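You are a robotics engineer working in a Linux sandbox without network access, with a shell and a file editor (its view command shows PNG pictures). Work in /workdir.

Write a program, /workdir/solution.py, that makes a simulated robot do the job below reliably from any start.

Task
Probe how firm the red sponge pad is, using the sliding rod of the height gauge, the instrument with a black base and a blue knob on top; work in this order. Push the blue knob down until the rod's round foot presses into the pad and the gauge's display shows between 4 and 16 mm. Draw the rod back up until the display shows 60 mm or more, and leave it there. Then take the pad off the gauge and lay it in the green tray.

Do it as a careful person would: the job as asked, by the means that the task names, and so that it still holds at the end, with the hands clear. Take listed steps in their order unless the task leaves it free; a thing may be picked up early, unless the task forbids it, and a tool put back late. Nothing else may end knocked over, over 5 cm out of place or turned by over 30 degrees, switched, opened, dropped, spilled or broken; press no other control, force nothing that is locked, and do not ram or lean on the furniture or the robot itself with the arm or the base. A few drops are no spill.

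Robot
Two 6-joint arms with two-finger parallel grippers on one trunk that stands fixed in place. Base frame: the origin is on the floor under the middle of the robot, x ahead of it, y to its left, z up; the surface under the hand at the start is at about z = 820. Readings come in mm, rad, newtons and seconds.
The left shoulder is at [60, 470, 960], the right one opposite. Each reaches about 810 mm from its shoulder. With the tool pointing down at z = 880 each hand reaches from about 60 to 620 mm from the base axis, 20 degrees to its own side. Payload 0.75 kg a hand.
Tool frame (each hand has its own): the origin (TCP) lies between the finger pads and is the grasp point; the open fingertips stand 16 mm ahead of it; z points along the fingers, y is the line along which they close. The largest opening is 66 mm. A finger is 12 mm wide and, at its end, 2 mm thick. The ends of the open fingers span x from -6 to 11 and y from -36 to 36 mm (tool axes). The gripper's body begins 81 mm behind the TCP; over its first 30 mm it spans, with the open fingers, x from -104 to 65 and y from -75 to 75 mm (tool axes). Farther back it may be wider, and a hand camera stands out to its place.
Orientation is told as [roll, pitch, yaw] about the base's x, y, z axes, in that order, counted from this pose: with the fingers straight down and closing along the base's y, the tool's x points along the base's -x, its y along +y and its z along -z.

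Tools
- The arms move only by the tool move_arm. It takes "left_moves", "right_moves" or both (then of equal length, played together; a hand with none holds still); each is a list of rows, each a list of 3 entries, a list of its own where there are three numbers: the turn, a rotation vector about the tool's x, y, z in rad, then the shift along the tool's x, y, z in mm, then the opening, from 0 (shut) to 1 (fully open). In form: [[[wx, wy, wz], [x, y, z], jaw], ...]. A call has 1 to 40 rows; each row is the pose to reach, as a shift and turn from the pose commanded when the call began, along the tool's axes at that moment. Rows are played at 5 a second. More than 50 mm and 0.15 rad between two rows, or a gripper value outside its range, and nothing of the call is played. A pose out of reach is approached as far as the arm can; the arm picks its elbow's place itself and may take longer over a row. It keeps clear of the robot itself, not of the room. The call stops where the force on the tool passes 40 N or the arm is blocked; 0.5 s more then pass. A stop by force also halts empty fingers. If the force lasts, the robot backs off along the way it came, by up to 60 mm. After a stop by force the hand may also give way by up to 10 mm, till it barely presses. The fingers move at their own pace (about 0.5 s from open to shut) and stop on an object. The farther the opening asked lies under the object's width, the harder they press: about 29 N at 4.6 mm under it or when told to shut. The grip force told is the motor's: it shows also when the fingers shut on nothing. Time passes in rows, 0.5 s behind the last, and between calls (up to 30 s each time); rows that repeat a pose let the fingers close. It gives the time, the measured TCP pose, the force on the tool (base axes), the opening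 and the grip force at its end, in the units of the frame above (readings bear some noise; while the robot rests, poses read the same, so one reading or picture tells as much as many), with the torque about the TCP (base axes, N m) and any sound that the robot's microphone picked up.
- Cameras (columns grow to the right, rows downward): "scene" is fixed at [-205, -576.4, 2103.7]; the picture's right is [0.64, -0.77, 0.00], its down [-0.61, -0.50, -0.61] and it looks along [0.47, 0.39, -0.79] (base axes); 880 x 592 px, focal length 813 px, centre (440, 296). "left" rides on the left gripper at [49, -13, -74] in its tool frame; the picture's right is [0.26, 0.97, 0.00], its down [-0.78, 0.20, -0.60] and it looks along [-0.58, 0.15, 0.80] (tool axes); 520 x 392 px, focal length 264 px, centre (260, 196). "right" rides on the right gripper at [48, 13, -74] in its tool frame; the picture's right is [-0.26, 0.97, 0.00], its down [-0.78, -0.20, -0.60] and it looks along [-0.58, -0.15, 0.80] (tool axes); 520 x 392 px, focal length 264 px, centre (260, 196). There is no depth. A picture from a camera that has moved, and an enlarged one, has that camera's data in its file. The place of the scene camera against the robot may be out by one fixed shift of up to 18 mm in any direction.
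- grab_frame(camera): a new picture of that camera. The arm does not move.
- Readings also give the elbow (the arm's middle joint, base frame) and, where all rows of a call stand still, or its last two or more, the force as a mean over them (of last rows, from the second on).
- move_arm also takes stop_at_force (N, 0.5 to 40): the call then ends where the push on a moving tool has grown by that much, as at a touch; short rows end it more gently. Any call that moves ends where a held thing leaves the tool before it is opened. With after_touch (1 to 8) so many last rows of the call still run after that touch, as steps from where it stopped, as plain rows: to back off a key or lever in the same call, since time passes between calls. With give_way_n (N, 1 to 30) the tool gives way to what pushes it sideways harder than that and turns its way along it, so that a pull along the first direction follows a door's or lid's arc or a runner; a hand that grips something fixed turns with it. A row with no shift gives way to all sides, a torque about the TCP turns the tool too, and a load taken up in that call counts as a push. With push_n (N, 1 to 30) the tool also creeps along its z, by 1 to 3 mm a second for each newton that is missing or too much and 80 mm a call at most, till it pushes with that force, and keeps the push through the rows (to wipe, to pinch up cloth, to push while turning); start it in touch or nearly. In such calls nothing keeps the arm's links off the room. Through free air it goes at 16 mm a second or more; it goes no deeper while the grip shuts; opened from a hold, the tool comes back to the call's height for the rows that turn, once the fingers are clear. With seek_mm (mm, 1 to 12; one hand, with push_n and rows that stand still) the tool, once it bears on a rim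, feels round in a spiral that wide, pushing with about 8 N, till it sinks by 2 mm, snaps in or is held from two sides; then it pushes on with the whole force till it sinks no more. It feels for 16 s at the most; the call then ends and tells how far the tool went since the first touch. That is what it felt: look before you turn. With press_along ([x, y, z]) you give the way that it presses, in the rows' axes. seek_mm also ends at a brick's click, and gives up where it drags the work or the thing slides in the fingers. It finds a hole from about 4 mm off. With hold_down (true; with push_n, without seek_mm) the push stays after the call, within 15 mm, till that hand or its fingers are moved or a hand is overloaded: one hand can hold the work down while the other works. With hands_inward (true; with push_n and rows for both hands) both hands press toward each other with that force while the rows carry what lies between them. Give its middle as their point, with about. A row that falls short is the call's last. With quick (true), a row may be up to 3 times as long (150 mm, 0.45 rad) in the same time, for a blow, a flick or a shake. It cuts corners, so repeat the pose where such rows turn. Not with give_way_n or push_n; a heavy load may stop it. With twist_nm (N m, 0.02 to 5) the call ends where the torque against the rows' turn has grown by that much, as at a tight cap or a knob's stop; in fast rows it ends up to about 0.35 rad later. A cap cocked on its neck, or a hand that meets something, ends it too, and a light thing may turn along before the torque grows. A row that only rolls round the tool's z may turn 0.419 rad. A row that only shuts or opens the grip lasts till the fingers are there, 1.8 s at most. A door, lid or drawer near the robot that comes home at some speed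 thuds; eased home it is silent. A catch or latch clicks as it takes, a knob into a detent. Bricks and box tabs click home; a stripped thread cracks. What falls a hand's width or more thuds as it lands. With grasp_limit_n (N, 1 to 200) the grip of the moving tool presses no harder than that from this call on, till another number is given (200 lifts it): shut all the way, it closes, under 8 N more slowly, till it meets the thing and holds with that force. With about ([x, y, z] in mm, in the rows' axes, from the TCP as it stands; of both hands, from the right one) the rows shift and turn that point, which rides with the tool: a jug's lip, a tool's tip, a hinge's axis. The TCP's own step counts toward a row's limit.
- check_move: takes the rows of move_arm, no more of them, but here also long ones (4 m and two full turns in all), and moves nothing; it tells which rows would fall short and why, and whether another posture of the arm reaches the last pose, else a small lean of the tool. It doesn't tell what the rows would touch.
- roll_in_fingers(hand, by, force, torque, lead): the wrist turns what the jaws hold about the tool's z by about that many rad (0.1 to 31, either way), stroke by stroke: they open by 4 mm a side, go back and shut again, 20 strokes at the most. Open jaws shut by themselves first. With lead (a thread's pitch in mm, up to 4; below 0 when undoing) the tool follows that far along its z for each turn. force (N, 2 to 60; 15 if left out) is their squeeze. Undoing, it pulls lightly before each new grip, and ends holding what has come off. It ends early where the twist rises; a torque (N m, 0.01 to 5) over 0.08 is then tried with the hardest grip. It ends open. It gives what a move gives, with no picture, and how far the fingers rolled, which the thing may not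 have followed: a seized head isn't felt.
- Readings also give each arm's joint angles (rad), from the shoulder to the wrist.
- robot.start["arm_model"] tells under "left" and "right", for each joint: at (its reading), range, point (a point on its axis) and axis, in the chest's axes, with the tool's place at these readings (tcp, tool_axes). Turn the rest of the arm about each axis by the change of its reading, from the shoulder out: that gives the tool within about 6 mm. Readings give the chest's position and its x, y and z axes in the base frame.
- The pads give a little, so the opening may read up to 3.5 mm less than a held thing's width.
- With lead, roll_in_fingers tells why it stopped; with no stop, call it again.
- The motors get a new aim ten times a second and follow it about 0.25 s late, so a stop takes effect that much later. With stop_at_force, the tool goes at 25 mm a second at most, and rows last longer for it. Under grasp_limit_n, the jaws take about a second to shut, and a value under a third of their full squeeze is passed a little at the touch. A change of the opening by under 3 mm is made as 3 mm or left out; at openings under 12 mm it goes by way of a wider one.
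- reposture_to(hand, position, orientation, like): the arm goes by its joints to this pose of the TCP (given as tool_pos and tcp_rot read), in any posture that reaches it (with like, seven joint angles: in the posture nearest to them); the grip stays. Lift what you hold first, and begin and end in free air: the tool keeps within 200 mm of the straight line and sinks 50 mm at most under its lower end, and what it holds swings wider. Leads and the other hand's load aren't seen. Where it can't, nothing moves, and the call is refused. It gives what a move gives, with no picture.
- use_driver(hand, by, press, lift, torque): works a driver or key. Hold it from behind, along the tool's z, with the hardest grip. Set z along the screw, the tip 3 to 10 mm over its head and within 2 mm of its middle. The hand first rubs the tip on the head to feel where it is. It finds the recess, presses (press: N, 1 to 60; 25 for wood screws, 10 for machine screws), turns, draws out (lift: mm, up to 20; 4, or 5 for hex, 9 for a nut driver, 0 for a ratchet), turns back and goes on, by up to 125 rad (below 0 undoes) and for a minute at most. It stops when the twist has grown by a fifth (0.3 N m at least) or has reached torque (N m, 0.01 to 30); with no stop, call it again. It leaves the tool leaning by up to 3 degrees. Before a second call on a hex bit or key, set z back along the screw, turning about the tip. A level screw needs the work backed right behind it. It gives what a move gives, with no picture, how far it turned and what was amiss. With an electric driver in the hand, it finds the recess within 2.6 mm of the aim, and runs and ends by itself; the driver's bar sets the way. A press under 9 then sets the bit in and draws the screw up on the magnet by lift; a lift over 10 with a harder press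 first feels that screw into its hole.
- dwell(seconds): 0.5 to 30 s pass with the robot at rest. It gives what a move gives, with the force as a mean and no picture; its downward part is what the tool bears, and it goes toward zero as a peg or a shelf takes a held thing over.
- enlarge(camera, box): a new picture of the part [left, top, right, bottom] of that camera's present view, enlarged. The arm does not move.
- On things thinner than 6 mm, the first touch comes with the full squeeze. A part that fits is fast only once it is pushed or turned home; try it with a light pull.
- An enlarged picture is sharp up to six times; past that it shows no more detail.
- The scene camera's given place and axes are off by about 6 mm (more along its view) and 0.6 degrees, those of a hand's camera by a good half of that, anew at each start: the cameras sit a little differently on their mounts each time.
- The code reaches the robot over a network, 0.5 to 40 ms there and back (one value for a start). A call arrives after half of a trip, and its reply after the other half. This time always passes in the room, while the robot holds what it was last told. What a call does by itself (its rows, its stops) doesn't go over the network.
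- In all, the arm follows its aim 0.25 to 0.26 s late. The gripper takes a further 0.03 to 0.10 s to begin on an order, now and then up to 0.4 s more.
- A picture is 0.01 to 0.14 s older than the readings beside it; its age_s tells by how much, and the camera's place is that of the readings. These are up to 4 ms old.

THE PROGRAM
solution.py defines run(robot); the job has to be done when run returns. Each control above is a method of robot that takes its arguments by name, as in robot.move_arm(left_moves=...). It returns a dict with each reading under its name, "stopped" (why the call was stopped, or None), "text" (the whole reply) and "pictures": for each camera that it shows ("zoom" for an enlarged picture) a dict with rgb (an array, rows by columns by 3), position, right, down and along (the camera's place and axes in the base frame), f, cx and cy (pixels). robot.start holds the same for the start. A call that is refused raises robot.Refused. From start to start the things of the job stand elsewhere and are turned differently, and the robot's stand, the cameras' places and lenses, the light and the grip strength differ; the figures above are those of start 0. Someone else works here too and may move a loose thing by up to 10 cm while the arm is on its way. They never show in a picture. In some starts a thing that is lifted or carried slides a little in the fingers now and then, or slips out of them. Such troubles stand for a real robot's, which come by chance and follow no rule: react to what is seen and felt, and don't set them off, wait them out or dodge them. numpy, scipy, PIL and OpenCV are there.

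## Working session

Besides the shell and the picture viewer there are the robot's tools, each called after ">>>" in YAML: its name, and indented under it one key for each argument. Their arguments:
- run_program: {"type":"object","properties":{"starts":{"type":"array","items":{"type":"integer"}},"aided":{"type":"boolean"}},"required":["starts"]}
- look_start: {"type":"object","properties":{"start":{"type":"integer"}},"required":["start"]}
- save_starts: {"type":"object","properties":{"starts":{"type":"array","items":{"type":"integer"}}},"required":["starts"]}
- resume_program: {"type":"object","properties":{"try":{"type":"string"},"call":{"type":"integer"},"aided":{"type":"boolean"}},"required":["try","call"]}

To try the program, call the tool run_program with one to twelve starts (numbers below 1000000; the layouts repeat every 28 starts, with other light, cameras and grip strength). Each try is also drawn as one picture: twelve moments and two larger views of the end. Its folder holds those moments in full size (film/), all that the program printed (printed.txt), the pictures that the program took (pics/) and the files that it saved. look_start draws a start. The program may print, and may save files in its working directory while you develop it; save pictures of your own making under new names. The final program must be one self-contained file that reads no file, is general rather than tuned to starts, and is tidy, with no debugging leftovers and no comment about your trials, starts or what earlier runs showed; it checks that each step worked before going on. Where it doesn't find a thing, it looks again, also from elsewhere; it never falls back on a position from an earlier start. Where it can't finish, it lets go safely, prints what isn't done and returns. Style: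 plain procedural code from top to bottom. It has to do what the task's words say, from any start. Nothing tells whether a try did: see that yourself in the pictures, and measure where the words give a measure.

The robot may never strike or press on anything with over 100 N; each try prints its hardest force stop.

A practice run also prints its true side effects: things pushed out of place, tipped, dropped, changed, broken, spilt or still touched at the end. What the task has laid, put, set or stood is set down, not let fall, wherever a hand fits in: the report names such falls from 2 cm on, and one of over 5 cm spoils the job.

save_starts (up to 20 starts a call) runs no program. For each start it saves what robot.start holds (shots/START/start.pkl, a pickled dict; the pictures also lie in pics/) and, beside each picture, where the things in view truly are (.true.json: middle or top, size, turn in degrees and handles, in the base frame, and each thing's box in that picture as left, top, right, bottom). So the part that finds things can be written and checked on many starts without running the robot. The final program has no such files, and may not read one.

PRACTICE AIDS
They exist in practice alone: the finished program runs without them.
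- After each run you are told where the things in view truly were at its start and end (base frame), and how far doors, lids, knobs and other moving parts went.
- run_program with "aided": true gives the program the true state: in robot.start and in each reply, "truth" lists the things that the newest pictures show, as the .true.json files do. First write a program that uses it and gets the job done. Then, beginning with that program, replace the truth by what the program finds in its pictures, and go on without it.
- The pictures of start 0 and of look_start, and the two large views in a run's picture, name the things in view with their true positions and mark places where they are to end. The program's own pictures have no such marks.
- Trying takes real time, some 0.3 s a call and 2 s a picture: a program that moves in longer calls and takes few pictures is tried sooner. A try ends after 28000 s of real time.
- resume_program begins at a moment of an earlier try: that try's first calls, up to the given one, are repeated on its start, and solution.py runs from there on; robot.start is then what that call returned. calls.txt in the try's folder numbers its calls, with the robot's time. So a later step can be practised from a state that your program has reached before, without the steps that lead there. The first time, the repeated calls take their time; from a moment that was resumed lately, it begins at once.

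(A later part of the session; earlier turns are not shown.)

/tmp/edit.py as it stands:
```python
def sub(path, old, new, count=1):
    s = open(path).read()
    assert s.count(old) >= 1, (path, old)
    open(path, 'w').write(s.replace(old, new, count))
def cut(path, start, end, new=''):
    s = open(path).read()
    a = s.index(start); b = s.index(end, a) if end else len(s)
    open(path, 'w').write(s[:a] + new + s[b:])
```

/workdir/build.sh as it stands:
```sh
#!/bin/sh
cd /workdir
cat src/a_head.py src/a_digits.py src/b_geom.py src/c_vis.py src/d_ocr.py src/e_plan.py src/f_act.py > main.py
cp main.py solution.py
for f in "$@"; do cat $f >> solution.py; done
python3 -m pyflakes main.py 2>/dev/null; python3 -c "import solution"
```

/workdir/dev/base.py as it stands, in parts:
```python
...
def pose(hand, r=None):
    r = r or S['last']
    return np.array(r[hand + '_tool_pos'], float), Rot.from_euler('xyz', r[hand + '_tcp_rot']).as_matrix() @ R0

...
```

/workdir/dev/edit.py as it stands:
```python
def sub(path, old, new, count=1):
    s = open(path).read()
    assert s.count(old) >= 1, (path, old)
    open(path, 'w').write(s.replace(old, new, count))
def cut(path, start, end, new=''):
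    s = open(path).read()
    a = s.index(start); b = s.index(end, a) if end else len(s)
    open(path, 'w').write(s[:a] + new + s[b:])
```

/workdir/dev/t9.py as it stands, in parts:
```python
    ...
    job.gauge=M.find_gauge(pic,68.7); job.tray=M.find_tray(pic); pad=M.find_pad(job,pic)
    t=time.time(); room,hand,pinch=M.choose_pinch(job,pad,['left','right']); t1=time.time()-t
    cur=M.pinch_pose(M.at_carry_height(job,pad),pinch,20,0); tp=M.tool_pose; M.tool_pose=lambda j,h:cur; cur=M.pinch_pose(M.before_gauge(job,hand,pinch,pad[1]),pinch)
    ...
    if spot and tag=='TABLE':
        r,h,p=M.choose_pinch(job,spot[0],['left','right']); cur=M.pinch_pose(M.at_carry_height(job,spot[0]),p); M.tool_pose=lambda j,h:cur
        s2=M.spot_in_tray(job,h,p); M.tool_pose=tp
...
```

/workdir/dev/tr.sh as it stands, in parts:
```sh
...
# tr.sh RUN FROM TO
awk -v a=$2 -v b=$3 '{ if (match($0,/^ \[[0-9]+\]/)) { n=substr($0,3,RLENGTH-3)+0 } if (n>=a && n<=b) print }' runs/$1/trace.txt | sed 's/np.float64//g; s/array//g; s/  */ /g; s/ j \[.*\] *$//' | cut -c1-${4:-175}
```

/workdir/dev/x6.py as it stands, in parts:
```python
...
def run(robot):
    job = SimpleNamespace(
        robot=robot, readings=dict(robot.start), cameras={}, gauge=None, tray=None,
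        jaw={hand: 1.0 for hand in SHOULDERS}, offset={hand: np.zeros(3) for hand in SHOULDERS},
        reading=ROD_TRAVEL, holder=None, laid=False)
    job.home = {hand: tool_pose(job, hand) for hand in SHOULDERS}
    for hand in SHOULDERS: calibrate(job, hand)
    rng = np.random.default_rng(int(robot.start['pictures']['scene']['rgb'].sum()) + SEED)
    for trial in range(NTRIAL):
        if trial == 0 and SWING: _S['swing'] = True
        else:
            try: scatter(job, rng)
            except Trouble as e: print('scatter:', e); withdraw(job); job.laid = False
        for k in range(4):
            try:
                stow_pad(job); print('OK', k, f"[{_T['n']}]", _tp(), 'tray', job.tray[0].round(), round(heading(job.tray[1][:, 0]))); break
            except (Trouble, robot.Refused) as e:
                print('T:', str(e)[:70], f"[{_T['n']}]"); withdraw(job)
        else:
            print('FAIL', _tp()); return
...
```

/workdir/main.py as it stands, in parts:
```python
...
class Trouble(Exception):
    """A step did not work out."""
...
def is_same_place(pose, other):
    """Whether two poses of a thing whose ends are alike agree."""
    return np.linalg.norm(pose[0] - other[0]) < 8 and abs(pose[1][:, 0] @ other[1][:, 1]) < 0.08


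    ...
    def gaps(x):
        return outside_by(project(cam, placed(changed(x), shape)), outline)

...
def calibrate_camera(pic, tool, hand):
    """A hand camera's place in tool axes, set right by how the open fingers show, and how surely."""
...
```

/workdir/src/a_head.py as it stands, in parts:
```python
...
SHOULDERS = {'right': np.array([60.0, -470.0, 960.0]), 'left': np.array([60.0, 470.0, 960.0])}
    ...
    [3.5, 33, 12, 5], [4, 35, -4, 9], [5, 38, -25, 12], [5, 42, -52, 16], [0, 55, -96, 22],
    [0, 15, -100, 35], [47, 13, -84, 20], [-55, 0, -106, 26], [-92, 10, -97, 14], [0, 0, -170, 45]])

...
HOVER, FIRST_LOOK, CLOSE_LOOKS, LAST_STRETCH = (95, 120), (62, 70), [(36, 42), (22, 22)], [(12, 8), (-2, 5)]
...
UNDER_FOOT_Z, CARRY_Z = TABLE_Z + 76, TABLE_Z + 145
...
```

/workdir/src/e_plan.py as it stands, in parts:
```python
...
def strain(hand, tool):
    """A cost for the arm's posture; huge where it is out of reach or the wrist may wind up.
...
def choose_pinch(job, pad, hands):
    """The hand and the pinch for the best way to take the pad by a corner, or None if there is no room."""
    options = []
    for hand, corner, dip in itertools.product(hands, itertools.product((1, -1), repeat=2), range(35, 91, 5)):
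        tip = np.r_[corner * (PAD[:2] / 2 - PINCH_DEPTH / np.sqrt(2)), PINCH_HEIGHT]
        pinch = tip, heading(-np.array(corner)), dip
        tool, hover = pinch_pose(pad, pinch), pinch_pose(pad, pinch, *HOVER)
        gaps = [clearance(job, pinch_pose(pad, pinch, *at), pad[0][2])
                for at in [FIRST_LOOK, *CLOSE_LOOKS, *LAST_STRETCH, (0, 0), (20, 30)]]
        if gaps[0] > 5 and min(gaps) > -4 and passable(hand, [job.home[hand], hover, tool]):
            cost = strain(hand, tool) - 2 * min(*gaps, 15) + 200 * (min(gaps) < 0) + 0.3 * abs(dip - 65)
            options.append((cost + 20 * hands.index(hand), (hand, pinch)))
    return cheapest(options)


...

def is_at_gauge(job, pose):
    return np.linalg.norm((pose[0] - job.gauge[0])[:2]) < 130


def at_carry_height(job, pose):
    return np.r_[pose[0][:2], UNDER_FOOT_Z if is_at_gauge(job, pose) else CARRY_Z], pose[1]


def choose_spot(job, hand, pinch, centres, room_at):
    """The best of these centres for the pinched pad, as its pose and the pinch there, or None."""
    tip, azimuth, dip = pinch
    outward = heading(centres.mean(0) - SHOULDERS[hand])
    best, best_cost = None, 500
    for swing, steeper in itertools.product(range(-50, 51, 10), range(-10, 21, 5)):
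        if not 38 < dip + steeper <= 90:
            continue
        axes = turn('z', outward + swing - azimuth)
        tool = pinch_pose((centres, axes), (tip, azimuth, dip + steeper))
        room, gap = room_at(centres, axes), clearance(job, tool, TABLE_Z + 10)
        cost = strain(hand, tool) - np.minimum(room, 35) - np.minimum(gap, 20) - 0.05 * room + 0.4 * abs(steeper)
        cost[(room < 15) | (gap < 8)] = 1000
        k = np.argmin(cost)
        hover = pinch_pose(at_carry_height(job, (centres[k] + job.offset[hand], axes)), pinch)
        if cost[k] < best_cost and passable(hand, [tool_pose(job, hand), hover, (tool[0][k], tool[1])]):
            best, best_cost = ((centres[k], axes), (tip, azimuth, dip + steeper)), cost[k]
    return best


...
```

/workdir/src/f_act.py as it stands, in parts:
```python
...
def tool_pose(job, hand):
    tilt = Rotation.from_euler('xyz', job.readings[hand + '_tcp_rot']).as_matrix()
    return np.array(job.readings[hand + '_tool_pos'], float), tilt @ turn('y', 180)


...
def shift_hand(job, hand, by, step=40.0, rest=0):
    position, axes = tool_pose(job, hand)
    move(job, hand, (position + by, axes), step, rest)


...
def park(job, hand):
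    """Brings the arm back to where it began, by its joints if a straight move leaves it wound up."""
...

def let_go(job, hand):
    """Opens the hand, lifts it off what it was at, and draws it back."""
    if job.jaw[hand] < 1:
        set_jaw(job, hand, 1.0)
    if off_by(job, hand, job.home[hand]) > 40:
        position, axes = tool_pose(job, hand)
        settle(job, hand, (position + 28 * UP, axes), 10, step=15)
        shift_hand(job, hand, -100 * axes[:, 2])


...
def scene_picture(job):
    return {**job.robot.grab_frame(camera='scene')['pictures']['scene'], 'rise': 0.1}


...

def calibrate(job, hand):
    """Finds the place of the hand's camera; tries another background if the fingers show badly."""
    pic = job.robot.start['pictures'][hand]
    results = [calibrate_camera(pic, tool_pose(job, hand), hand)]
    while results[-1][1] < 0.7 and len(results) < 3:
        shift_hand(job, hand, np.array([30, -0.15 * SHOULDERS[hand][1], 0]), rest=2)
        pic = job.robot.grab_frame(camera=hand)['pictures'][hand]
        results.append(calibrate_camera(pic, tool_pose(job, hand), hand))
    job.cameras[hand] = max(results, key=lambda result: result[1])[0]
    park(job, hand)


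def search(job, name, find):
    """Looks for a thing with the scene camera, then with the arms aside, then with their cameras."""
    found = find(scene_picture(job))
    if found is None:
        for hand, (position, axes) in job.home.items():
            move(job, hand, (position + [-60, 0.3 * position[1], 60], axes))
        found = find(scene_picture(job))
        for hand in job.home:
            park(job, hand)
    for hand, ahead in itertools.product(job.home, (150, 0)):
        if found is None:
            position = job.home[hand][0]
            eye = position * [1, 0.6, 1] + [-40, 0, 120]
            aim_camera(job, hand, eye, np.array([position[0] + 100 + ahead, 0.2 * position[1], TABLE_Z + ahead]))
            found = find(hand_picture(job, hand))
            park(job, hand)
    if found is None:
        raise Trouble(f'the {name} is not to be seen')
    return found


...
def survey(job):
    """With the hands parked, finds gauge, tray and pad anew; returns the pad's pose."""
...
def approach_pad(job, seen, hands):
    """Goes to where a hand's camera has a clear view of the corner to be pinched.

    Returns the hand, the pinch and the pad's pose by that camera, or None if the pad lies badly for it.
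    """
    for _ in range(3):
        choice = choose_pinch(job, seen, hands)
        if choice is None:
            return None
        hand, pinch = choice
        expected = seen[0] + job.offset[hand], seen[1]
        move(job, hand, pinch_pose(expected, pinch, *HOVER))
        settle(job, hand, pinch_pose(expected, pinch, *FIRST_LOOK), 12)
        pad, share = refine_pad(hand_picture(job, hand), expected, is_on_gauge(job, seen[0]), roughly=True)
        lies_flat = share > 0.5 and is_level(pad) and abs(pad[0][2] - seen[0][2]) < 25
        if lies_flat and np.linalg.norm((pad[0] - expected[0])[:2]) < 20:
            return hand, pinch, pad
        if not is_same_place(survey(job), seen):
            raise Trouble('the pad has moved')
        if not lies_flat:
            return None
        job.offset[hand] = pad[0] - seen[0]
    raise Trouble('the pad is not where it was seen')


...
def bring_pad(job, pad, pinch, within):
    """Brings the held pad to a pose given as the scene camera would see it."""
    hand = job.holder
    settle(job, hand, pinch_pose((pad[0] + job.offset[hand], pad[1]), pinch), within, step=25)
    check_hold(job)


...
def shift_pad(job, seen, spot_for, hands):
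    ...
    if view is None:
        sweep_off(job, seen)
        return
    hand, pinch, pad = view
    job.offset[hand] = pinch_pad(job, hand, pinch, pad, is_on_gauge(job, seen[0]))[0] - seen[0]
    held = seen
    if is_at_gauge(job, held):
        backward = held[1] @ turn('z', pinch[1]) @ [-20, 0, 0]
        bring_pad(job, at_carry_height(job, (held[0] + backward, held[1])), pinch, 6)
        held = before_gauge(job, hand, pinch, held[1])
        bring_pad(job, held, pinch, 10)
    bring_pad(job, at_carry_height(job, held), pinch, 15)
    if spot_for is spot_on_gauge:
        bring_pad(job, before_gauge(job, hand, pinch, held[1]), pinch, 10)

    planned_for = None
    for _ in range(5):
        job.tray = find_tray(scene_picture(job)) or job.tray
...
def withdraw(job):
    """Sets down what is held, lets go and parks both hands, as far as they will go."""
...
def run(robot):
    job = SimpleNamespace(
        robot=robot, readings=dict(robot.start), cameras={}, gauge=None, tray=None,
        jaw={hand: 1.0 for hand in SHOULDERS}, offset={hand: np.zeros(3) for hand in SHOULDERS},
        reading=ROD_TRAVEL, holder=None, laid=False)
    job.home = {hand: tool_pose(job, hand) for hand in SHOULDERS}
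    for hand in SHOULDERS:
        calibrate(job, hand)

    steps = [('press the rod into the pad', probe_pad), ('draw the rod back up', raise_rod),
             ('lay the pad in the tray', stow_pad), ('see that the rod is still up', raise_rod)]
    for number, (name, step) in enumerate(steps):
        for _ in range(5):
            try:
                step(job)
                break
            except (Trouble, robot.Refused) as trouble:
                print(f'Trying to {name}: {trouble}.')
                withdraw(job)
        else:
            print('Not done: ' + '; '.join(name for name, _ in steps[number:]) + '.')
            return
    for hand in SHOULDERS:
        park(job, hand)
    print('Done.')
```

```bash
cd /workdir && python3 - <<'EOF'
import sys; sys.path.insert(0,'dev')
from edit import *
sub('src/a_head.py', "[-92, 10, -97, 14], [0, 0, -170, 45]])", "[-92, 10, -97, 14], [0, 0, -170, 45],\n    [0, 0, -215, 70]])")
sub('src/e_plan.py', '''                for at in [FIRST_LOOK, *CLOSE_LOOKS, *LAST_STRETCH, (0, 0), (20, 30)]]
        if gaps[0] > 5 and''', '''                for at in [HOVER, FIRST_LOOK, *CLOSE_LOOKS, *LAST_STRETCH, (0, 0), (20, 30)]]
        if min(gaps[:2]) > 5 and''')
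sub('src/e_plan.py', "range(-10, 21, 5)):", "range(-25, 21, 5)):")
sub('src/e_plan.py', '''        cost = strain(hand, tool) - np.minimum(room, 35) - np.minimum(gap, 20) - 0.05 * room + 0.4 * abs(steeper)
''', '''        cost = strain(hand, tool) - np.minimum(room, 35) - np.minimum(gap, 20) - 0.05 * room
        cost += 0.4 * abs(steeper) + 40 * (steeper < -10)
''')
cut('src/e_plan.py', "def is_at_gauge(job, pose):", "def choose_spot", '''def is_at_gauge(job, pose):
    return np.linalg.norm((pose[0] - job.gauge[0])[:2]) < 130


def at_carry_height(job, pose):
    return np.r_[pose[0][:2], UNDER_FOOT_Z if is_at_gauge(job, pose) else CARRY_Z], pose[1]


''')
sub('src/f_act.py', "        bring_pad(job, at_carry_height(job, (held[0] + backward, held[1])), pinch, 6)\n", "        bring_pad(job, (at_carry_height(job, held)[0] + backward, held[1]), pinch, 6)\n")
sub('src/f_act.py', '''        if not is_same_place(survey(job), seen):
            raise Trouble('the pad has moved')''', '''        if np.linalg.norm((survey(job)[0] - seen[0])[:2]) > (8 if lies_flat else 30):
            raise Trouble('the pad has moved')''')
cut('src/f_act.py', "    for hand in SHOULDERS:\n        calibrate(job, hand)", None, '''    steps = [('get the cameras ready', calibrate), ('press the rod into the pad', probe_pad),
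             ('draw the rod back up', raise_rod), ('lay the pad in the tray', stow_pad),
             ('see that the rod is still up', raise_rod)]
    for number, (name, step) in enumerate(steps):
        for _ in range(6):
            try:
                step(job)
                break
            except (Trouble, robot.Refused) as trouble:
                print(f'Trying to {name}: {trouble}.')
                withdraw(job)
        else:
            print('Not done: ' + '; '.join(name for name, _ in steps[number:]) + '.')
            return
    withdraw(job)
    print('Done.')
''')
cut('src/f_act.py', "def calibrate(job, hand):", "def search", '''def calibrate(job):
    """Finds the places of the hands' cameras; tries another background if the fingers show badly."""
    for hand, home in job.home.items():
        results = [calibrate_camera(job.robot.start['pictures'][hand], home, hand)]
        while results[-1][1] < 0.7 and len(results) < 3:
            shift_hand(job, hand, np.array([30, -0.15 * SHOULDERS[hand][1], 0]), rest=2)
            pic = job.robot.grab_frame(camera=hand)['pictures'][hand]
            results.append(calibrate_camera(pic, tool_pose(job, hand), hand))
        job.cameras[hand] = max(results, key=lambda result: result[1])[0]
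        park(job, hand)


''')
sub('dev/x6.py', "    for hand in SHOULDERS: calibrate(job, hand)\n", "    calibrate(job)\n")
EOF
sed -i 's/room,hand,pinch=M.choose_pinch/room=0; hand,pinch=M.choose_pinch/; s/r,h,p=M.choose_pinch/r=0; h,p=M.choose_pinch/' dev/t9.py; ./build.sh && python3 dev/t9.py; sed -n '/^def withdraw/,$p' src/f_act.py
```

```text
0 right room 0 az 44 dip 40 out True 44 tray [378.  23. 831.] dip 60 room 38 strain 0 0.1s 0.2s
1 right room 0 az 46 dip 40 out True 56 TABLE [377. -54. 828.] dip 45 room -232 strain 4 -> left dip 65 room 0 (array([387., 193., 831.]), 65) 0.1s 0.7s
2 right room 0 az 45 dip 35 out True 55 tray [334. 178. 831.] dip 55 room 35 strain 4 0.1s 0.1s
3 right room 0 az 45 dip 40 out True 55 TABLE [448. -73. 828.] dip 45 room -175 strain 4 -> left dip 65 room 0 (array([417., 186., 831.]), 65) 0.1s 0.7s
4 right room 0 az 46 dip 40 out True 56 tray [429. 145. 831.] dip 55 room 36 strain 4 0.1s 0.2s
5 right room 0 az 45 dip 40 out True 55 tray [345. 123. 831.] dip 60 room 32 strain 0 0.1s 0.2s
6 right room 0 az 45 dip 40 out True 45 tray [320. 129. 831.] dip 60 room 38 strain 2 0.1s 0.2s
7 right room 0 az 46 dip 40 out True 46 tray [334.  29. 831.] dip 60 room 31 strain 2 0.1s 0.2s
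8 right room 0 az 45 dip 40 out True 55 tray [398.  63. 831.] dip 60 room 36 strain 0 0.1s 0.2s
9 right room 0 az 45 dip 40 out True 55 tray [349. 168. 831.] dip 60 room 30 strain 4 0.1s 0.2s
10 right room 0 az 45 dip 40 out True 55 tray [413. 170. 831.] dip 55 room 34 strain 5 0.1s 0.2s
11 right room 0 az 45 dip 40 out True 55 tray [404. 123. 831.] dip 60 room 37 strain 2 0.1s 0.2s
12 right room 0 az 45 dip 40 out True 55 tray [379. 178. 831.] dip 55 room 35 strain 4 0.1s 0.2s
13 right room 0 az 45 dip 40 out True 55 tray [297. 155. 831.] dip 60 room 32 strain 3 0.1s 0.2s
14 right room 0 az 45 dip 40 out True 55 tray [315.  52. 831.] dip 60 room 43 strain 0 0.1s 0.2s
15 right room 0 az 45 dip 40 out True 55 tray [340. 176. 831.] dip 55 room 30 strain 4 0.1s 0.2s
16 right room 0 az 45 dip 35 out True 55 tray [357. 233. 831.] dip 40 room 29 strain 5 0.1s 0.1s
17 right room 0 az 44 dip 40 out True 44 tray [477. 111. 831.] dip 50 room 30 strain 2 0.1s 0.2s
18 right room 0 az 45 dip 40 out True 55 tray [465.  71. 831.] dip 60 room 41 strain 1 0.1s 0.2s
19 right room 0 az 45 dip 40 out True 55 tray [376. 121. 831.] dip 60 room 31 strain 1 0.1s 0.2s
20 right room 0 az 45 dip 40 out True 55 tray [305.  88. 831.] dip 60 room 32 strain 0 0.1s 0.2s
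21 right room 0 az 44 dip 40 out True 54 TABLE [441. -45. 828.] dip 45 room -196 strain 3 -> left dip 65 room 0 (array([400., 205., 831.]), 65) 0.1s 0.7s
22 right room 0 az 45 dip 35 out True 55 tray [291. 186. 831.] dip 55 room 30 strain 4 0.1s 0.1s
23 right room 0 az 45 dip 35 out True 55 TABLE [380. -76. 828.] dip 45 room -217 strain 4 -> left dip 65 room 0 (array([347., 215., 831.]), 65) 0.1s 0.6s
24 right room 0 az 45 dip 40 out True 55 tray [370. 176. 831.] dip 60 room 38 strain 5 0.1s 0.2s
25 right room 0 az 46 dip 40 out True 46 tray [413. 163. 831.] dip 50 room 30 strain 4 0.1s 0.2s
26 right room 0 az 45 dip 40 out True 55 tray [319.  -4. 831.] dip 60 room 31 strain 7 0.1s 0.2s
27 right room 0 az 45 dip 40 out True 55 tray [408.  75. 831.] dip 60 room 37 strain 2 0.1s 0.2s
def withdraw(job):
    """Sets down what is held, lets go and parks both hands, as far as they will go."""
    moves = [(set_down, [])] + [(action, [hand]) for hand in job.home for action in (let_go, park)]
    for action, arguments in moves:
        try:
            action(job, *arguments)
        except (Trouble, job.robot.Refused) as trouble:
            print(f'While withdrawing: {trouble}.')


def run(robot):
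    job = SimpleNamespace(
        robot=robot, readings=dict(robot.start), cameras={}, gauge=None, tray=None,
        jaw={hand: 1.0 for hand in SHOULDERS}, offset={hand: np.zeros(3) for hand in SHOULDERS},
        reading=ROD_TRAVEL, holder=None, laid=False)
    job.home = {hand: tool_pose(job, hand) for hand in SHOULDERS}
    steps = [('get the cameras ready', calibrate), ('press the rod into the pad', probe_pad),
             ('draw the rod back up', raise_rod), ('lay the pad in the tray', stow_pad),
             ('see that the rod is still up', raise_rod)]
    for number, (name, step) in enumerate(steps):
        for _ in range(6):
            try:
                step(job)
                break
            except (Trouble, robot.Refused) as trouble:
                print(f'Trying to {name}: {trouble}.')
                withdraw(job)
        else:
            print('Not done: ' + '; '.join(name for name, _ in steps[number:]) + '.')
            return
    withdraw(job)
    print('Done.')
```

```bash
cd /workdir && python3 - <<'EOF'
import sys; sys.path.insert(0,'dev')
from edit import *
sub('src/f_act.py', "def let_go(job, hand):", '''def park_both(job):
    for hand in job.home:
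        park(job, hand)


def let_go(job, hand):''')
sub('src/f_act.py', '''        found = find(scene_picture(job))
        for hand in job.home:
            park(job, hand)
''', '''        found = find(scene_picture(job))
        park_both(job)
''')
sub('src/f_act.py', '''    for hand in job.home:
        park(job, hand)
    pic = scene_picture(job)''', '''    park_both(job)
    pic = scene_picture(job)''')
sub('src/f_act.py', "('see that the rod is still up', raise_rod)]", "('see that the rod is still up', raise_rod), ('take the hands clear', park_both)]")
sub('src/f_act.py', "    withdraw(job)\n    print('Done.')", "    print('Done.')")
import glob,re,numpy as np
for d in sorted(glob.glob('runs/01[2-8]*')):
    try: t=open(d+'/trace.txt').read()
    except: continue
    g=np.array([[float(x) for x in m] for m in re.findall(r'find green \(array\(\[\s*([-\d.]+)\s*,\s*([-\d.]+)',t)])
    r=np.array([[float(x) for x in m] for m in re.findall(r'find red \(array\(\[\s*([-\d.]+)\s*,\s*([-\d.]+)',t)])
    k=np.array([[float(x) for x in m] for m in re.findall(r'gauge \(array\(\[\s*([-\d.]+)\s*,\s*([-\d.]+)',t)])
    if len(g): print(d, 'tray span', np.ptp(g,axis=0).round(), 'gauge', np.ptp(k,axis=0).round() if len(k) else '', 'pad', (r[3]-r[1]).round() if len(r)>3 else '')
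EOF
./build.sh src/z_debug.py
```

```text
runs/012_start1 tray span [0. 0.] gauge [0. 0.] pad [-12.   1.]
runs/012_start10 tray span [0. 0.] gauge [0. 0.] pad [-118.  -39.]
runs/012_start13 tray span [0. 0.] gauge [0. 0.] pad [-108.  -33.]
runs/012_start16 tray span [0. 0.] gauge [0. 0.] pad [ -5. -14.]
runs/012_start2 tray span [0. 0.] gauge [0. 0.] pad [-140.   -9.]
runs/012_start22 tray span [0. 0.] gauge [0. 1.] pad [-139.    4.]
runs/012_start23 tray span [0. 0.] gauge [0. 0.] pad [0. 0.]
runs/012_start24 tray span [0. 0.] gauge [0. 0.] pad [-144.    0.]
runs/012_start3 tray span [0. 0.] gauge [0. 0.] pad [-156.    9.]
runs/012_start9 tray span [0. 0.] gauge [0. 0.] pad [-56.  -8.]
runs/013_start13 tray span [0. 0.] gauge [0. 0.] pad [-146.   15.]
runs/013_start23 tray span [0. 0.] gauge [0. 0.] pad [-138.   16.]
runs/014_start10 tray span [0. 0.] gauge [0. 0.] pad [-144.   17.]
runs/014_start13 tray span [0. 0.] gauge [0. 0.] pad [-146.   14.]
runs/014_start2 tray span [0. 0.] gauge [0. 0.] pad [-109.  -22.]
runs/014_start23 tray span [0. 0.] gauge [0. 0.] pad [-132.   16.]
runs/014_start24 tray span [0. 0.] gauge [0. 0.] pad [-139.   18.]
runs/014_start9 tray span [0. 0.] gauge [0. 0.] pad [-115.  -19.]
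runs/015_start10 tray span [0. 0.] gauge [0. 0.] pad [-146.   12.]
runs/015_start13 tray span [0. 0.] gauge [0. 0.] pad [-148.    8.]
runs/015_start2 tray span [0. 0.] gauge [0. 0.] pad [-141.    0.]
runs/015_start21 tray span [0. 0.] gauge [0. 0.] pad [-153.   10.]
runs/015_start23 tray span [0. 0.] gauge [0. 0.] pad [-137.   13.]
runs/015_start24 tray span [0. 0.] gauge [0. 0.] pad [-136.   15.]
runs/015_start9 tray span [0. 0.] gauge [0. 0.] pad [0. 0.]
runs/016_start1 tray span [ 1. 13.] gauge [2. 1.] pad [0. 0.]
runs/016_start16 tray span [0. 0.] gauge [2. 1.] pad [0. 1.]
runs/016_start19 tray span [8. 8.] gauge [0. 1.] pad [0. 0.]
runs/016_start21 tray span [0. 0.] gauge [2. 1.] pad [-0.  0.]
runs/016_start23 tray span [0. 1.] gauge [2. 2.] pad [0. 2.]
runs/016_start24 tray span [1. 2.] gauge [1. 0.] pad [1. 1.]
runs/016_start26 tray span [8. 3.] gauge [1. 1.] pad [-0.  1.]
runs/016_start3 tray span [9. 2.] gauge [0. 0.] pad [-0.  0.]
runs/017_start0 tray span [16.  2.] gauge [0. 0.] pad [-107.   66.]
runs/017_start11 tray span [10. 10.] gauge [0. 0.] pad [-146.  208.]
runs/017_start13 tray span [2. 2.] gauge [0. 0.] pad [-202.  322.]
runs/017_start17 tray span [0. 1.] gauge [0. 0.] pad [0. 0.]
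runs/017_start2 tray span [0. 0.] gauge [0. 0.] pad [-72. -23.]
runs/017_start20 tray span [0. 0.] gauge [0. 0.] pad [-71.  -3.]
runs/017_start25 tray span [ 7. 15.] gauge [1. 0.] pad [0. 0.]
runs/017_start27 tray span [0. 0.] gauge [0. 0.] pad [-125.  109.]
runs/017_start5 tray span [0. 1.] gauge [0. 0.] pad [0. 0.]
runs/017_start8 tray span [0. 0.] gauge [0. 0.] pad [0. 0.]
runs/018_start1040 tray span [0. 1.] gauge [1. 1.] pad [0. 0.]
runs/018_start139 tray span [2. 4.] gauge [1. 0.] pad [0. 0.]
runs/018_start150 tray span [1. 2.] gauge [0. 0.] pad [-0.  1.]
runs/018_start161 tray span [0. 1.] gauge [1. 1.] pad [0. 0.]
runs/018_start2051 tray span [0. 1.] gauge [1. 0.] pad [0. 1.]
runs/018_start3062 tray span [0. 0.] gauge [0. 2.] pad [-0.  2.]
runs/018_start40073 tray span [3. 4.] gauge [0. 0.] pad [2. 0.]
runs/018_start50084 tray span [0. 0.] gauge [0. 2.] pad [-0.  2.]
runs/018_start60095 tray span [2. 4.] gauge [0. 1.] pad [0. 0.]
runs/018_start700106 tray span [0. 0.] gauge [0. 2.] pad [-0.  2.]
runs/018_start800117 tray span [0. 1.] gauge [0. 0.] pad [1. 0.]
runs/018_start900128 tray span [0. 1.] gauge [2. 1.] pad [-2. -0.]
```

>>> run_program:
  starts: [281,283,301,303,282,284,289,292,296,302,304,306]
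  aided: true

```text
start 281: the program ran to its end; ended at 80 s after 73 calls; force stops 0; side effects: none; picture: runs/021_start281/film.png
truly, at the start (base frame, mm): gauge plunger middle [533.0, -210.0, 1026.0], slid to 1.3 (shut 0.0, open 70.0); scouring pad middle [513.0, -210.0, 868.0]; green tray top [357.0, 209.0, 823.0], turned -8.0 degrees; green tray middle [357.0, 209.0, 840.0], turned -8.0 degrees
truly, at the end (base frame, mm): gauge plunger middle [533.0, -209.0, 1022.0], slid to 5.3 (shut 0.0, open 70.0); scouring pad middle [331.0, 225.0, 832.0]; green tray top [357.0, 209.0, 823.0], turned -8.0 degrees; green tray middle [357.0, 209.0, 840.0], turned -8.0 degrees; steel flange middle [637.0, 325.0, 891.0], turned -90.0 degrees
truly, parts that move: gauge plunger slides from 0 (shut) to 70 (open) mm: 1.3 at the start, 1.3 to 56.6 on the way, 5.3 at the end; round table index button slides from 0 (shut) to 4 (open) mm: -0 at the start, -0 to -0 on the way, -0 at the end; round table power switch turns from 0 (shut) to 90 (open) degrees: 0 at the start, 0 to 0 on the way, 0 at the end; scale tare button slides from 0 (shut) to 4 (open) mm: -0 at the start, -0 to -0 on the way, -0 at the end
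Rod pressed down: the display shows 13.4 mm.
The rod is up: the display shows 64.9 mm.
The pad lies in the tray.
The rod is up: the display shows 64.7 mm.
Done.

start 283: the program ran to its end; ended at 86 s after 82 calls; force stops 0; side effects: none; picture: runs/021_start283/film.png
truly, at the start (base frame, mm): gauge plunger middle [583.0, -210.0, 1026.0], slid to 1.3 (shut 0.0, open 70.0); scouring pad middle [563.0, -210.0, 868.0]; green tray top [424.0, 207.0, 823.0], turned 45.0 degrees; green tray middle [424.0, 207.0, 840.0], turned 45.0 degrees
truly, at the end (base frame, mm): gauge plunger middle [583.0, -210.0, 1025.0], slid to 2.8 (shut 0.0, open 70.0); scouring pad middle [391.0, 205.0, 832.0]; green tray top [424.0, 207.0, 823.0], turned 45.0 degrees; green tray middle [424.0, 207.0, 840.0], turned 45.0 degrees
truly, parts that move: gauge plunger slides from 0 (shut) to 70 (open) mm: 1.3 at the start, 1.3 to 57.4 on the way, 2.8 at the end; round table index button slides from 0 (shut) to 4 (open) mm: -0 at the start, -0 to -0 on the way, -0 at the end; round table power switch turns from 0 (shut) to 90 (open) degrees: 0 at the start, 0 to 0 on the way, 0 at the end
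Rod pressed down: the display shows 12.6 mm.
The rod is up: the display shows 67.3 mm.
The pad lies in the tray.
The rod is up: the display shows 67.2 mm.
Done.

start 301: the program ran to its end; ended at 111 s after 105 calls; force stops 0; side effects: none; picture: runs/021_start301/film.png
truly, at the start (base frame, mm): gauge plunger middle [583.0, -210.0, 1026.0], slid to 1.3 (shut 0.0, open 70.0); scouring pad middle [563.0, -210.0, 868.0]; green tray top [418.0, 220.0, 823.0], turned 34.0 degrees; green tray middle [418.0, 220.0, 840.0], turned 34.0 degrees
truly, at the end (base frame, mm): gauge plunger middle [583.0, -210.0, 1026.0], slid to 1.7 (shut 0.0, open 70.0); scouring pad middle [382.0, 201.0, 832.0]; green tray top [416.0, 222.0, 823.0], turned 34.0 degrees; green tray middle [416.0, 222.0, 840.0], turned 34.0 degrees
truly, parts that move: gauge plunger slides from 0 (shut) to 70 (open) mm: 1.3 at the start, 1.3 to 56.8 on the way, 1.7 at the end; round table index button slides from 0 (shut) to 4 (open) mm: -0 at the start, -0 to -0 on the way, -0 at the end; round table power switch turns from 0 (shut) to 90 (open) degrees: 0 at the start, 0 to 0 on the way, 0 at the end; scale power button slides from 0 (shut) to 4 (open) mm: -0 at the start, -0 to -0 on the way, -0 at the end; small round table turns from 0 (shut) to 360 (open) degrees: -0 at the start, -0 to -0 on the way, -0 at the end
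Rod pressed down: the display shows 13.2 mm.
The rod is up: the display shows 68.5 mm.
The pad lies in the tray.
The rod is up: the display shows 68.3 mm.
Done.

start 303: the program ran to its end; ended at 112 s after 110 calls; force stops 0; side effects: none; picture: runs/021_start303/film.png
truly, at the start (base frame, mm): gauge plunger middle [533.0, -210.0, 1026.0], slid to 1.3 (shut 0.0, open 70.0); scouring pad middle [513.0, -210.0, 868.0]; green tray top [378.0, 205.0, 823.0], turned 39.0 degrees; green tray middle [378.0, 205.0, 840.0], turned 39.0 degrees
truly, at the end (base frame, mm): gauge plunger middle [533.0, -209.0, 1022.0], slid to 5.5 (shut 0.0, open 70.0); scouring pad middle [364.0, 187.0, 832.0]; green tray top [378.0, 205.0, 823.0], turned 39.0 degrees; green tray middle [378.0, 205.0, 840.0], turned 39.0 degrees
truly, parts that move: gauge plunger slides from 0 (shut) to 70 (open) mm: 1.3 at the start, 1.3 to 57.5 on the way, 5.5 at the end; round table index button slides from 0 (shut) to 4 (open) mm: -0 at the start, -0 to -0 on the way, -0 at the end; round table power switch turns from 0 (shut) to 90 (open) degrees: 0 at the start, 0 to 0 on the way, 0 at the end; small round table turns from 0 (shut) to 360 (open) degrees: -0 at the start, -0 to -0 on the way, -0 at the end
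Rod pressed down: the display shows 12.5 mm.
The rod is up: the display shows 64.6 mm.
The pad lies in the tray.
The rod is up: the display shows 64.5 mm.
Done.

start 282: the program ran to its end; ended at 88 s after 79 calls; force stops 0; side effects: none; picture: runs/021_start282/film.png
truly, at the start (base frame, mm): gauge plunger middle [533.0, -210.0, 1026.0], slid to 1.3 (shut 0.0, open 70.0); scouring pad middle [513.0, -210.0, 868.0]; green tray top [329.0, 198.0, 823.0], turned -88.0 degrees; green tray middle [329.0, 198.0, 840.0], turned -88.0 degrees
truly, at the end (base frame, mm): gauge plunger middle [533.0, -210.0, 1022.0], slid to 5.0 (shut 0.0, open 70.0); scouring pad middle [321.0, 228.0, 832.0]; green tray top [329.0, 198.0, 823.0], turned -88.0 degrees; green tray middle [329.0, 198.0, 840.0], turned -88.0 degrees; steel flange middle [637.0, 325.0, 891.0], turned -90.0 degrees
truly, parts that move: gauge plunger slides from 0 (shut) to 70 (open) mm: 1.3 at the start, 1.3 to 56.7 on the way, 5 at the end; round table index button slides from 0 (shut) to 4 (open) mm: -0 at the start, -0 to -0 on the way, -0 at the end; round table power switch turns from 0 (shut) to 90 (open) degrees: 0 at the start, 0 to 0 on the way, 0 at the end
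Rod pressed down: the display shows 13.3 mm.
The rod is up: the display shows 65.2 mm.
The pad lies in the tray.
The rod is up: the display shows 65.0 mm.
Done.

start 284: the program ran to its end; ended at 90 s after 87 calls; force stops 0; side effects: none; picture: runs/021_start284/film.png
truly, at the start (base frame, mm): gauge plunger middle [533.0, -210.0, 1026.0], slid to 1.3 (shut 0.0, open 70.0); scouring pad middle [513.0, -210.0, 868.0]; green tray top [411.0, 120.0, 823.0], turned -94.0 degrees
truly, at the end (base frame, mm): gauge plunger middle [533.0, -210.0, 1023.0], slid to 4.4 (shut 0.0, open 70.0); scouring pad middle [411.0, 175.0, 832.0]; green tray top [411.0, 120.0, 823.0], turned -94.0 degrees; steel flange middle [637.0, 325.0, 891.0], turned -90.0 degrees
truly, parts that move: gauge plunger slides from 0 (shut) to 70 (open) mm: 1.3 at the start, 1.3 to 57.9 on the way, 4.4 at the end; round table index button slides from 0 (shut) to 4 (open) mm: -0 at the start, -0 to -0 on the way, -0 at the end; round table power switch turns from 0 (shut) to 90 (open) degrees: 0 at the start, 0 to 0 on the way, 0 at the end; small round table turns from 0 (shut) to 360 (open) degrees: -0 at the start, -0 to -0 on the way, -0 at the end; scale power button slides from 0 (shut) to 4 (open) mm: -0 at the start, -0 to -0 on the way, -0 at the end
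Rod pressed down: the display shows 12.1 mm.
The rod is up: the display shows 65.7 mm.
The pad lies in the tray.
The rod is up: the display shows 65.6 mm.
Done.

start 289: the program ran to its end; ended at 115 s after 110 calls; force stops 0; side effects: none; picture: runs/021_start289/film.png
truly, at the start (base frame, mm): gauge plunger middle [533.0, -210.0, 1026.0], slid to 1.3 (shut 0.0, open 70.0); scouring pad middle [513.0, -210.0, 868.0]; green tray top [386.0, 190.0, 823.0], turned 22.0 degrees; green tray middle [386.0, 190.0, 840.0], turned 22.0 degrees
truly, at the end (base frame, mm): gauge plunger middle [533.0, -208.0, 1025.0], slid to 2.5 (shut 0.0, open 70.0); scouring pad middle [356.0, 184.0, 832.0]; green tray top [383.0, 192.0, 823.0], turned 22.0 degrees; green tray middle [383.0, 192.0, 840.0], turned 22.0 degrees; steel flange middle [637.0, 325.0, 891.0], turned -90.0 degrees
truly, parts that move: gauge plunger slides from 0 (shut) to 70 (open) mm: 1.3 at the start, 1.2 to 56.8 on the way, 2.5 at the end; round table index button slides from 0 (shut) to 4 (open) mm: -0 at the start, -0 to -0 on the way, -0 at the end; round table power switch turns from 0 (shut) to 90 (open) degrees: 0 at the start, 0 to 0 on the way, 0 at the end; small round table turns from 0 (shut) to 360 (open) degrees: -0 at the start, -0 to -0 on the way, -0 at the end
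Rod pressed down: the display shows 13.2 mm.
The rod is up: the display shows 67.6 mm.
The pad lies in the tray.
The rod is up: the display shows 67.5 mm.
Done.

start 292: the program ran to its end; ended at 82 s after 79 calls; force stops 0; side effects: none; picture: runs/021_start292/film.png
truly, at the start (base frame, mm): gauge plunger middle [583.0, -210.0, 1026.0], slid to 1.3 (shut 0.0, open 70.0); scouring pad middle [563.0, -210.0, 868.0]; green tray top [379.0, 144.0, 823.0], turned 84.0 degrees
truly, at the end (base frame, mm): gauge plunger middle [583.0, -210.0, 1025.0], slid to 2.8 (shut 0.0, open 70.0); scouring pad middle [372.0, 191.0, 832.0]; green tray top [379.0, 144.0, 823.0], turned 84.0 degrees
truly, parts that move: gauge plunger slides from 0 (shut) to 70 (open) mm: 1.3 at the start, 1.3 to 56.9 on the way, 2.8 at the end; round table index button slides from 0 (shut) to 4 (open) mm: -0 at the start, -0 to -0 on the way, -0 at the end; round table power switch turns from 0 (shut) to 90 (open) degrees: 0 at the start, 0 to 0 on the way, 0 at the end
Rod pressed down: the display shows 13.1 mm.
The rod is up: the display shows 67.3 mm.
The pad lies in the tray.
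The rod is up: the display shows 67.2 mm.
Done.

start 296: the program ran to its end; ended at 144 s after 135 calls; force stops 0; side effects: none; picture: runs/021_start296/film.png
truly, at the start (base frame, mm): gauge plunger middle [533.0, -210.0, 1026.0], slid to 1.3 (shut 0.0, open 70.0); scouring pad middle [513.0, -210.0, 868.0]; green tray top [352.0, 183.0, 823.0], turned -72.0 degrees; green tray middle [352.0, 183.0, 840.0], turned -72.0 degrees
truly, at the end (base frame, mm): gauge plunger middle [533.0, -209.0, 1023.0], slid to 4.0 (shut 0.0, open 70.0); scouring pad middle [369.0, 161.0, 832.0]; green tray top [349.0, 186.0, 823.0], turned -72.0 degrees; green tray middle [349.0, 186.0, 840.0], turned -72.0 degrees; steel flange middle [637.0, 325.0, 891.0], turned -90.0 degrees
truly, parts that move: gauge plunger slides from 0 (shut) to 70 (open) mm: 1.3 at the start, 1.3 to 57.4 on the way, 4 at the end; round table index button slides from 0 (shut) to 4 (open) mm: -0 at the start, -0 to -0 on the way, -0 at the end; round table power switch turns from 0 (shut) to 90 (open) degrees: 0 at the start, 0 to 0 on the way, 0 at the end; upper bench drawer slides from 0 (shut) to 360 (open) mm: 0 at the start, 0 to 0 on the way, 0 at the end; small round table turns from 0 (shut) to 360 (open) degrees: -0 at the start, -0 to -0 on the way, -0 at the end
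Rod pressed down: the display shows 12.6 mm.
The rod is up: the display shows 66.2 mm.
Trying to lay the pad in the tray: the pad is not in the fingers.
The pad lies in the tray.
The rod is up: the display shows 66.0 mm.
Done.

start 302: the program ran to its end; ended at 84 s after 80 calls; force stops 0; side effects: none; picture: runs/021_start302/film.png
truly, at the start (base frame, mm): gauge plunger middle [533.0, -210.0, 1026.0], slid to 1.3 (shut 0.0, open 70.0); scouring pad middle [513.0, -210.0, 868.0]; green tray top [332.0, 183.0, 823.0], turned 2.0 degrees; green tray middle [332.0, 183.0, 840.0], turned 2.0 degrees
truly, at the end (base frame, mm): gauge plunger middle [533.0, -208.0, 1024.0], slid to 3.8 (shut 0.0, open 70.0); scouring pad middle [292.0, 182.0, 832.0]; green tray top [332.0, 183.0, 823.0], turned 2.0 degrees; green tray middle [332.0, 183.0, 840.0], turned 2.0 degrees; steel flange middle [637.0, 325.0, 891.0], turned -90.0 degrees
truly, parts that move: gauge plunger slides from 0 (shut) to 70 (open) mm: 1.3 at the start, 1.3 to 57.1 on the way, 3.8 at the end; round table index button slides from 0 (shut) to 4 (open) mm: -0 at the start, -0 to -0 on the way, -0 at the end; round table power switch turns from 0 (shut) to 90 (open) degrees: 0 at the start, 0 to 0 on the way, 0 at the end
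Rod pressed down: the display shows 12.9 mm.
The rod is up: the display shows 66.4 mm.
The pad lies in the tray.
The rod is up: the display shows 66.2 mm.
Done.

start 304: the program ran to its end; ended at 112 s after 107 calls; force stops 0; side effects: none; picture: runs/021_start304/film.png
truly, at the start (base frame, mm): gauge plunger middle [533.0, -210.0, 1026.0], slid to 1.3 (shut 0.0, open 70.0); scouring pad middle [513.0, -210.0, 868.0]; green tray top [385.0, 225.0, 823.0], turned -77.0 degrees; green tray middle [385.0, 225.0, 840.0], turned -77.0 degrees
truly, at the end (base frame, mm): gauge plunger middle [533.0, -209.0, 1022.0], slid to 5.4 (shut 0.0, open 70.0); scouring pad middle [373.0, 276.0, 832.0]; green tray top [385.0, 225.0, 823.0], turned -77.0 degrees; green tray middle [385.0, 225.0, 840.0], turned -77.0 degrees
truly, parts that move: gauge plunger slides from 0 (shut) to 70 (open) mm: 1.3 at the start, 1.3 to 57.7 on the way, 5.4 at the end; round table index button slides from 0 (shut) to 4 (open) mm: -0 at the start, -0 to -0 on the way, -0 at the end; round table power switch turns from 0 (shut) to 90 (open) degrees: 0 at the start, 0 to 0 on the way, 0 at the end; scale power button slides from 0 (shut) to 4 (open) mm: -0 at the start, -0 to -0 on the way, -0 at the end; small round table turns from 0 (shut) to 360 (open) degrees: -0 at the start, -0 to -0 on the way, -0 at the end
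Rod pressed down: the display shows 12.3 mm.
The rod is up: the display shows 64.8 mm.
The pad lies in the tray.
The rod is up: the display shows 64.6 mm.
Done.

start 306: the program ran to its end; ended at 77 s after 76 calls; force stops 0; side effects: none; picture: runs/021_start306/film.png
truly, at the start (base frame, mm): gauge plunger middle [533.0, -210.0, 1026.0], slid to 1.3 (shut 0.0, open 70.0); scouring pad middle [513.0, -210.0, 868.0]; green tray top [349.0, 1.0, 823.0], turned -171.0 degrees
truly, at the end (base frame, mm): gauge plunger middle [533.0, -209.0, 1022.0], slid to 5.7 (shut 0.0, open 70.0); scouring pad middle [315.0, 2.0, 832.0]; green tray top [349.0, 1.0, 823.0], turned -171.0 degrees; steel flange middle [637.0, 325.0, 891.0], turned -90.0 degrees
truly, parts that move: gauge plunger slides from 0 (shut) to 70 (open) mm: 1.3 at the start, 1.3 to 57.7 on the way, 5.7 at the end; round table index button slides from 0 (shut) to 4 (open) mm: -0 at the start, -0 to -0 on the way, -0 at the end; round table power switch turns from 0 (shut) to 90 (open) degrees: 0 at the start, 0 to 0 on the way, 0 at the end
Rod pressed down: the display shows 12.3 mm.
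The rod is up: the display shows 64.5 mm.
The pad lies in the tray.
The rod is up: the display shows 64.3 mm.
Done.
```

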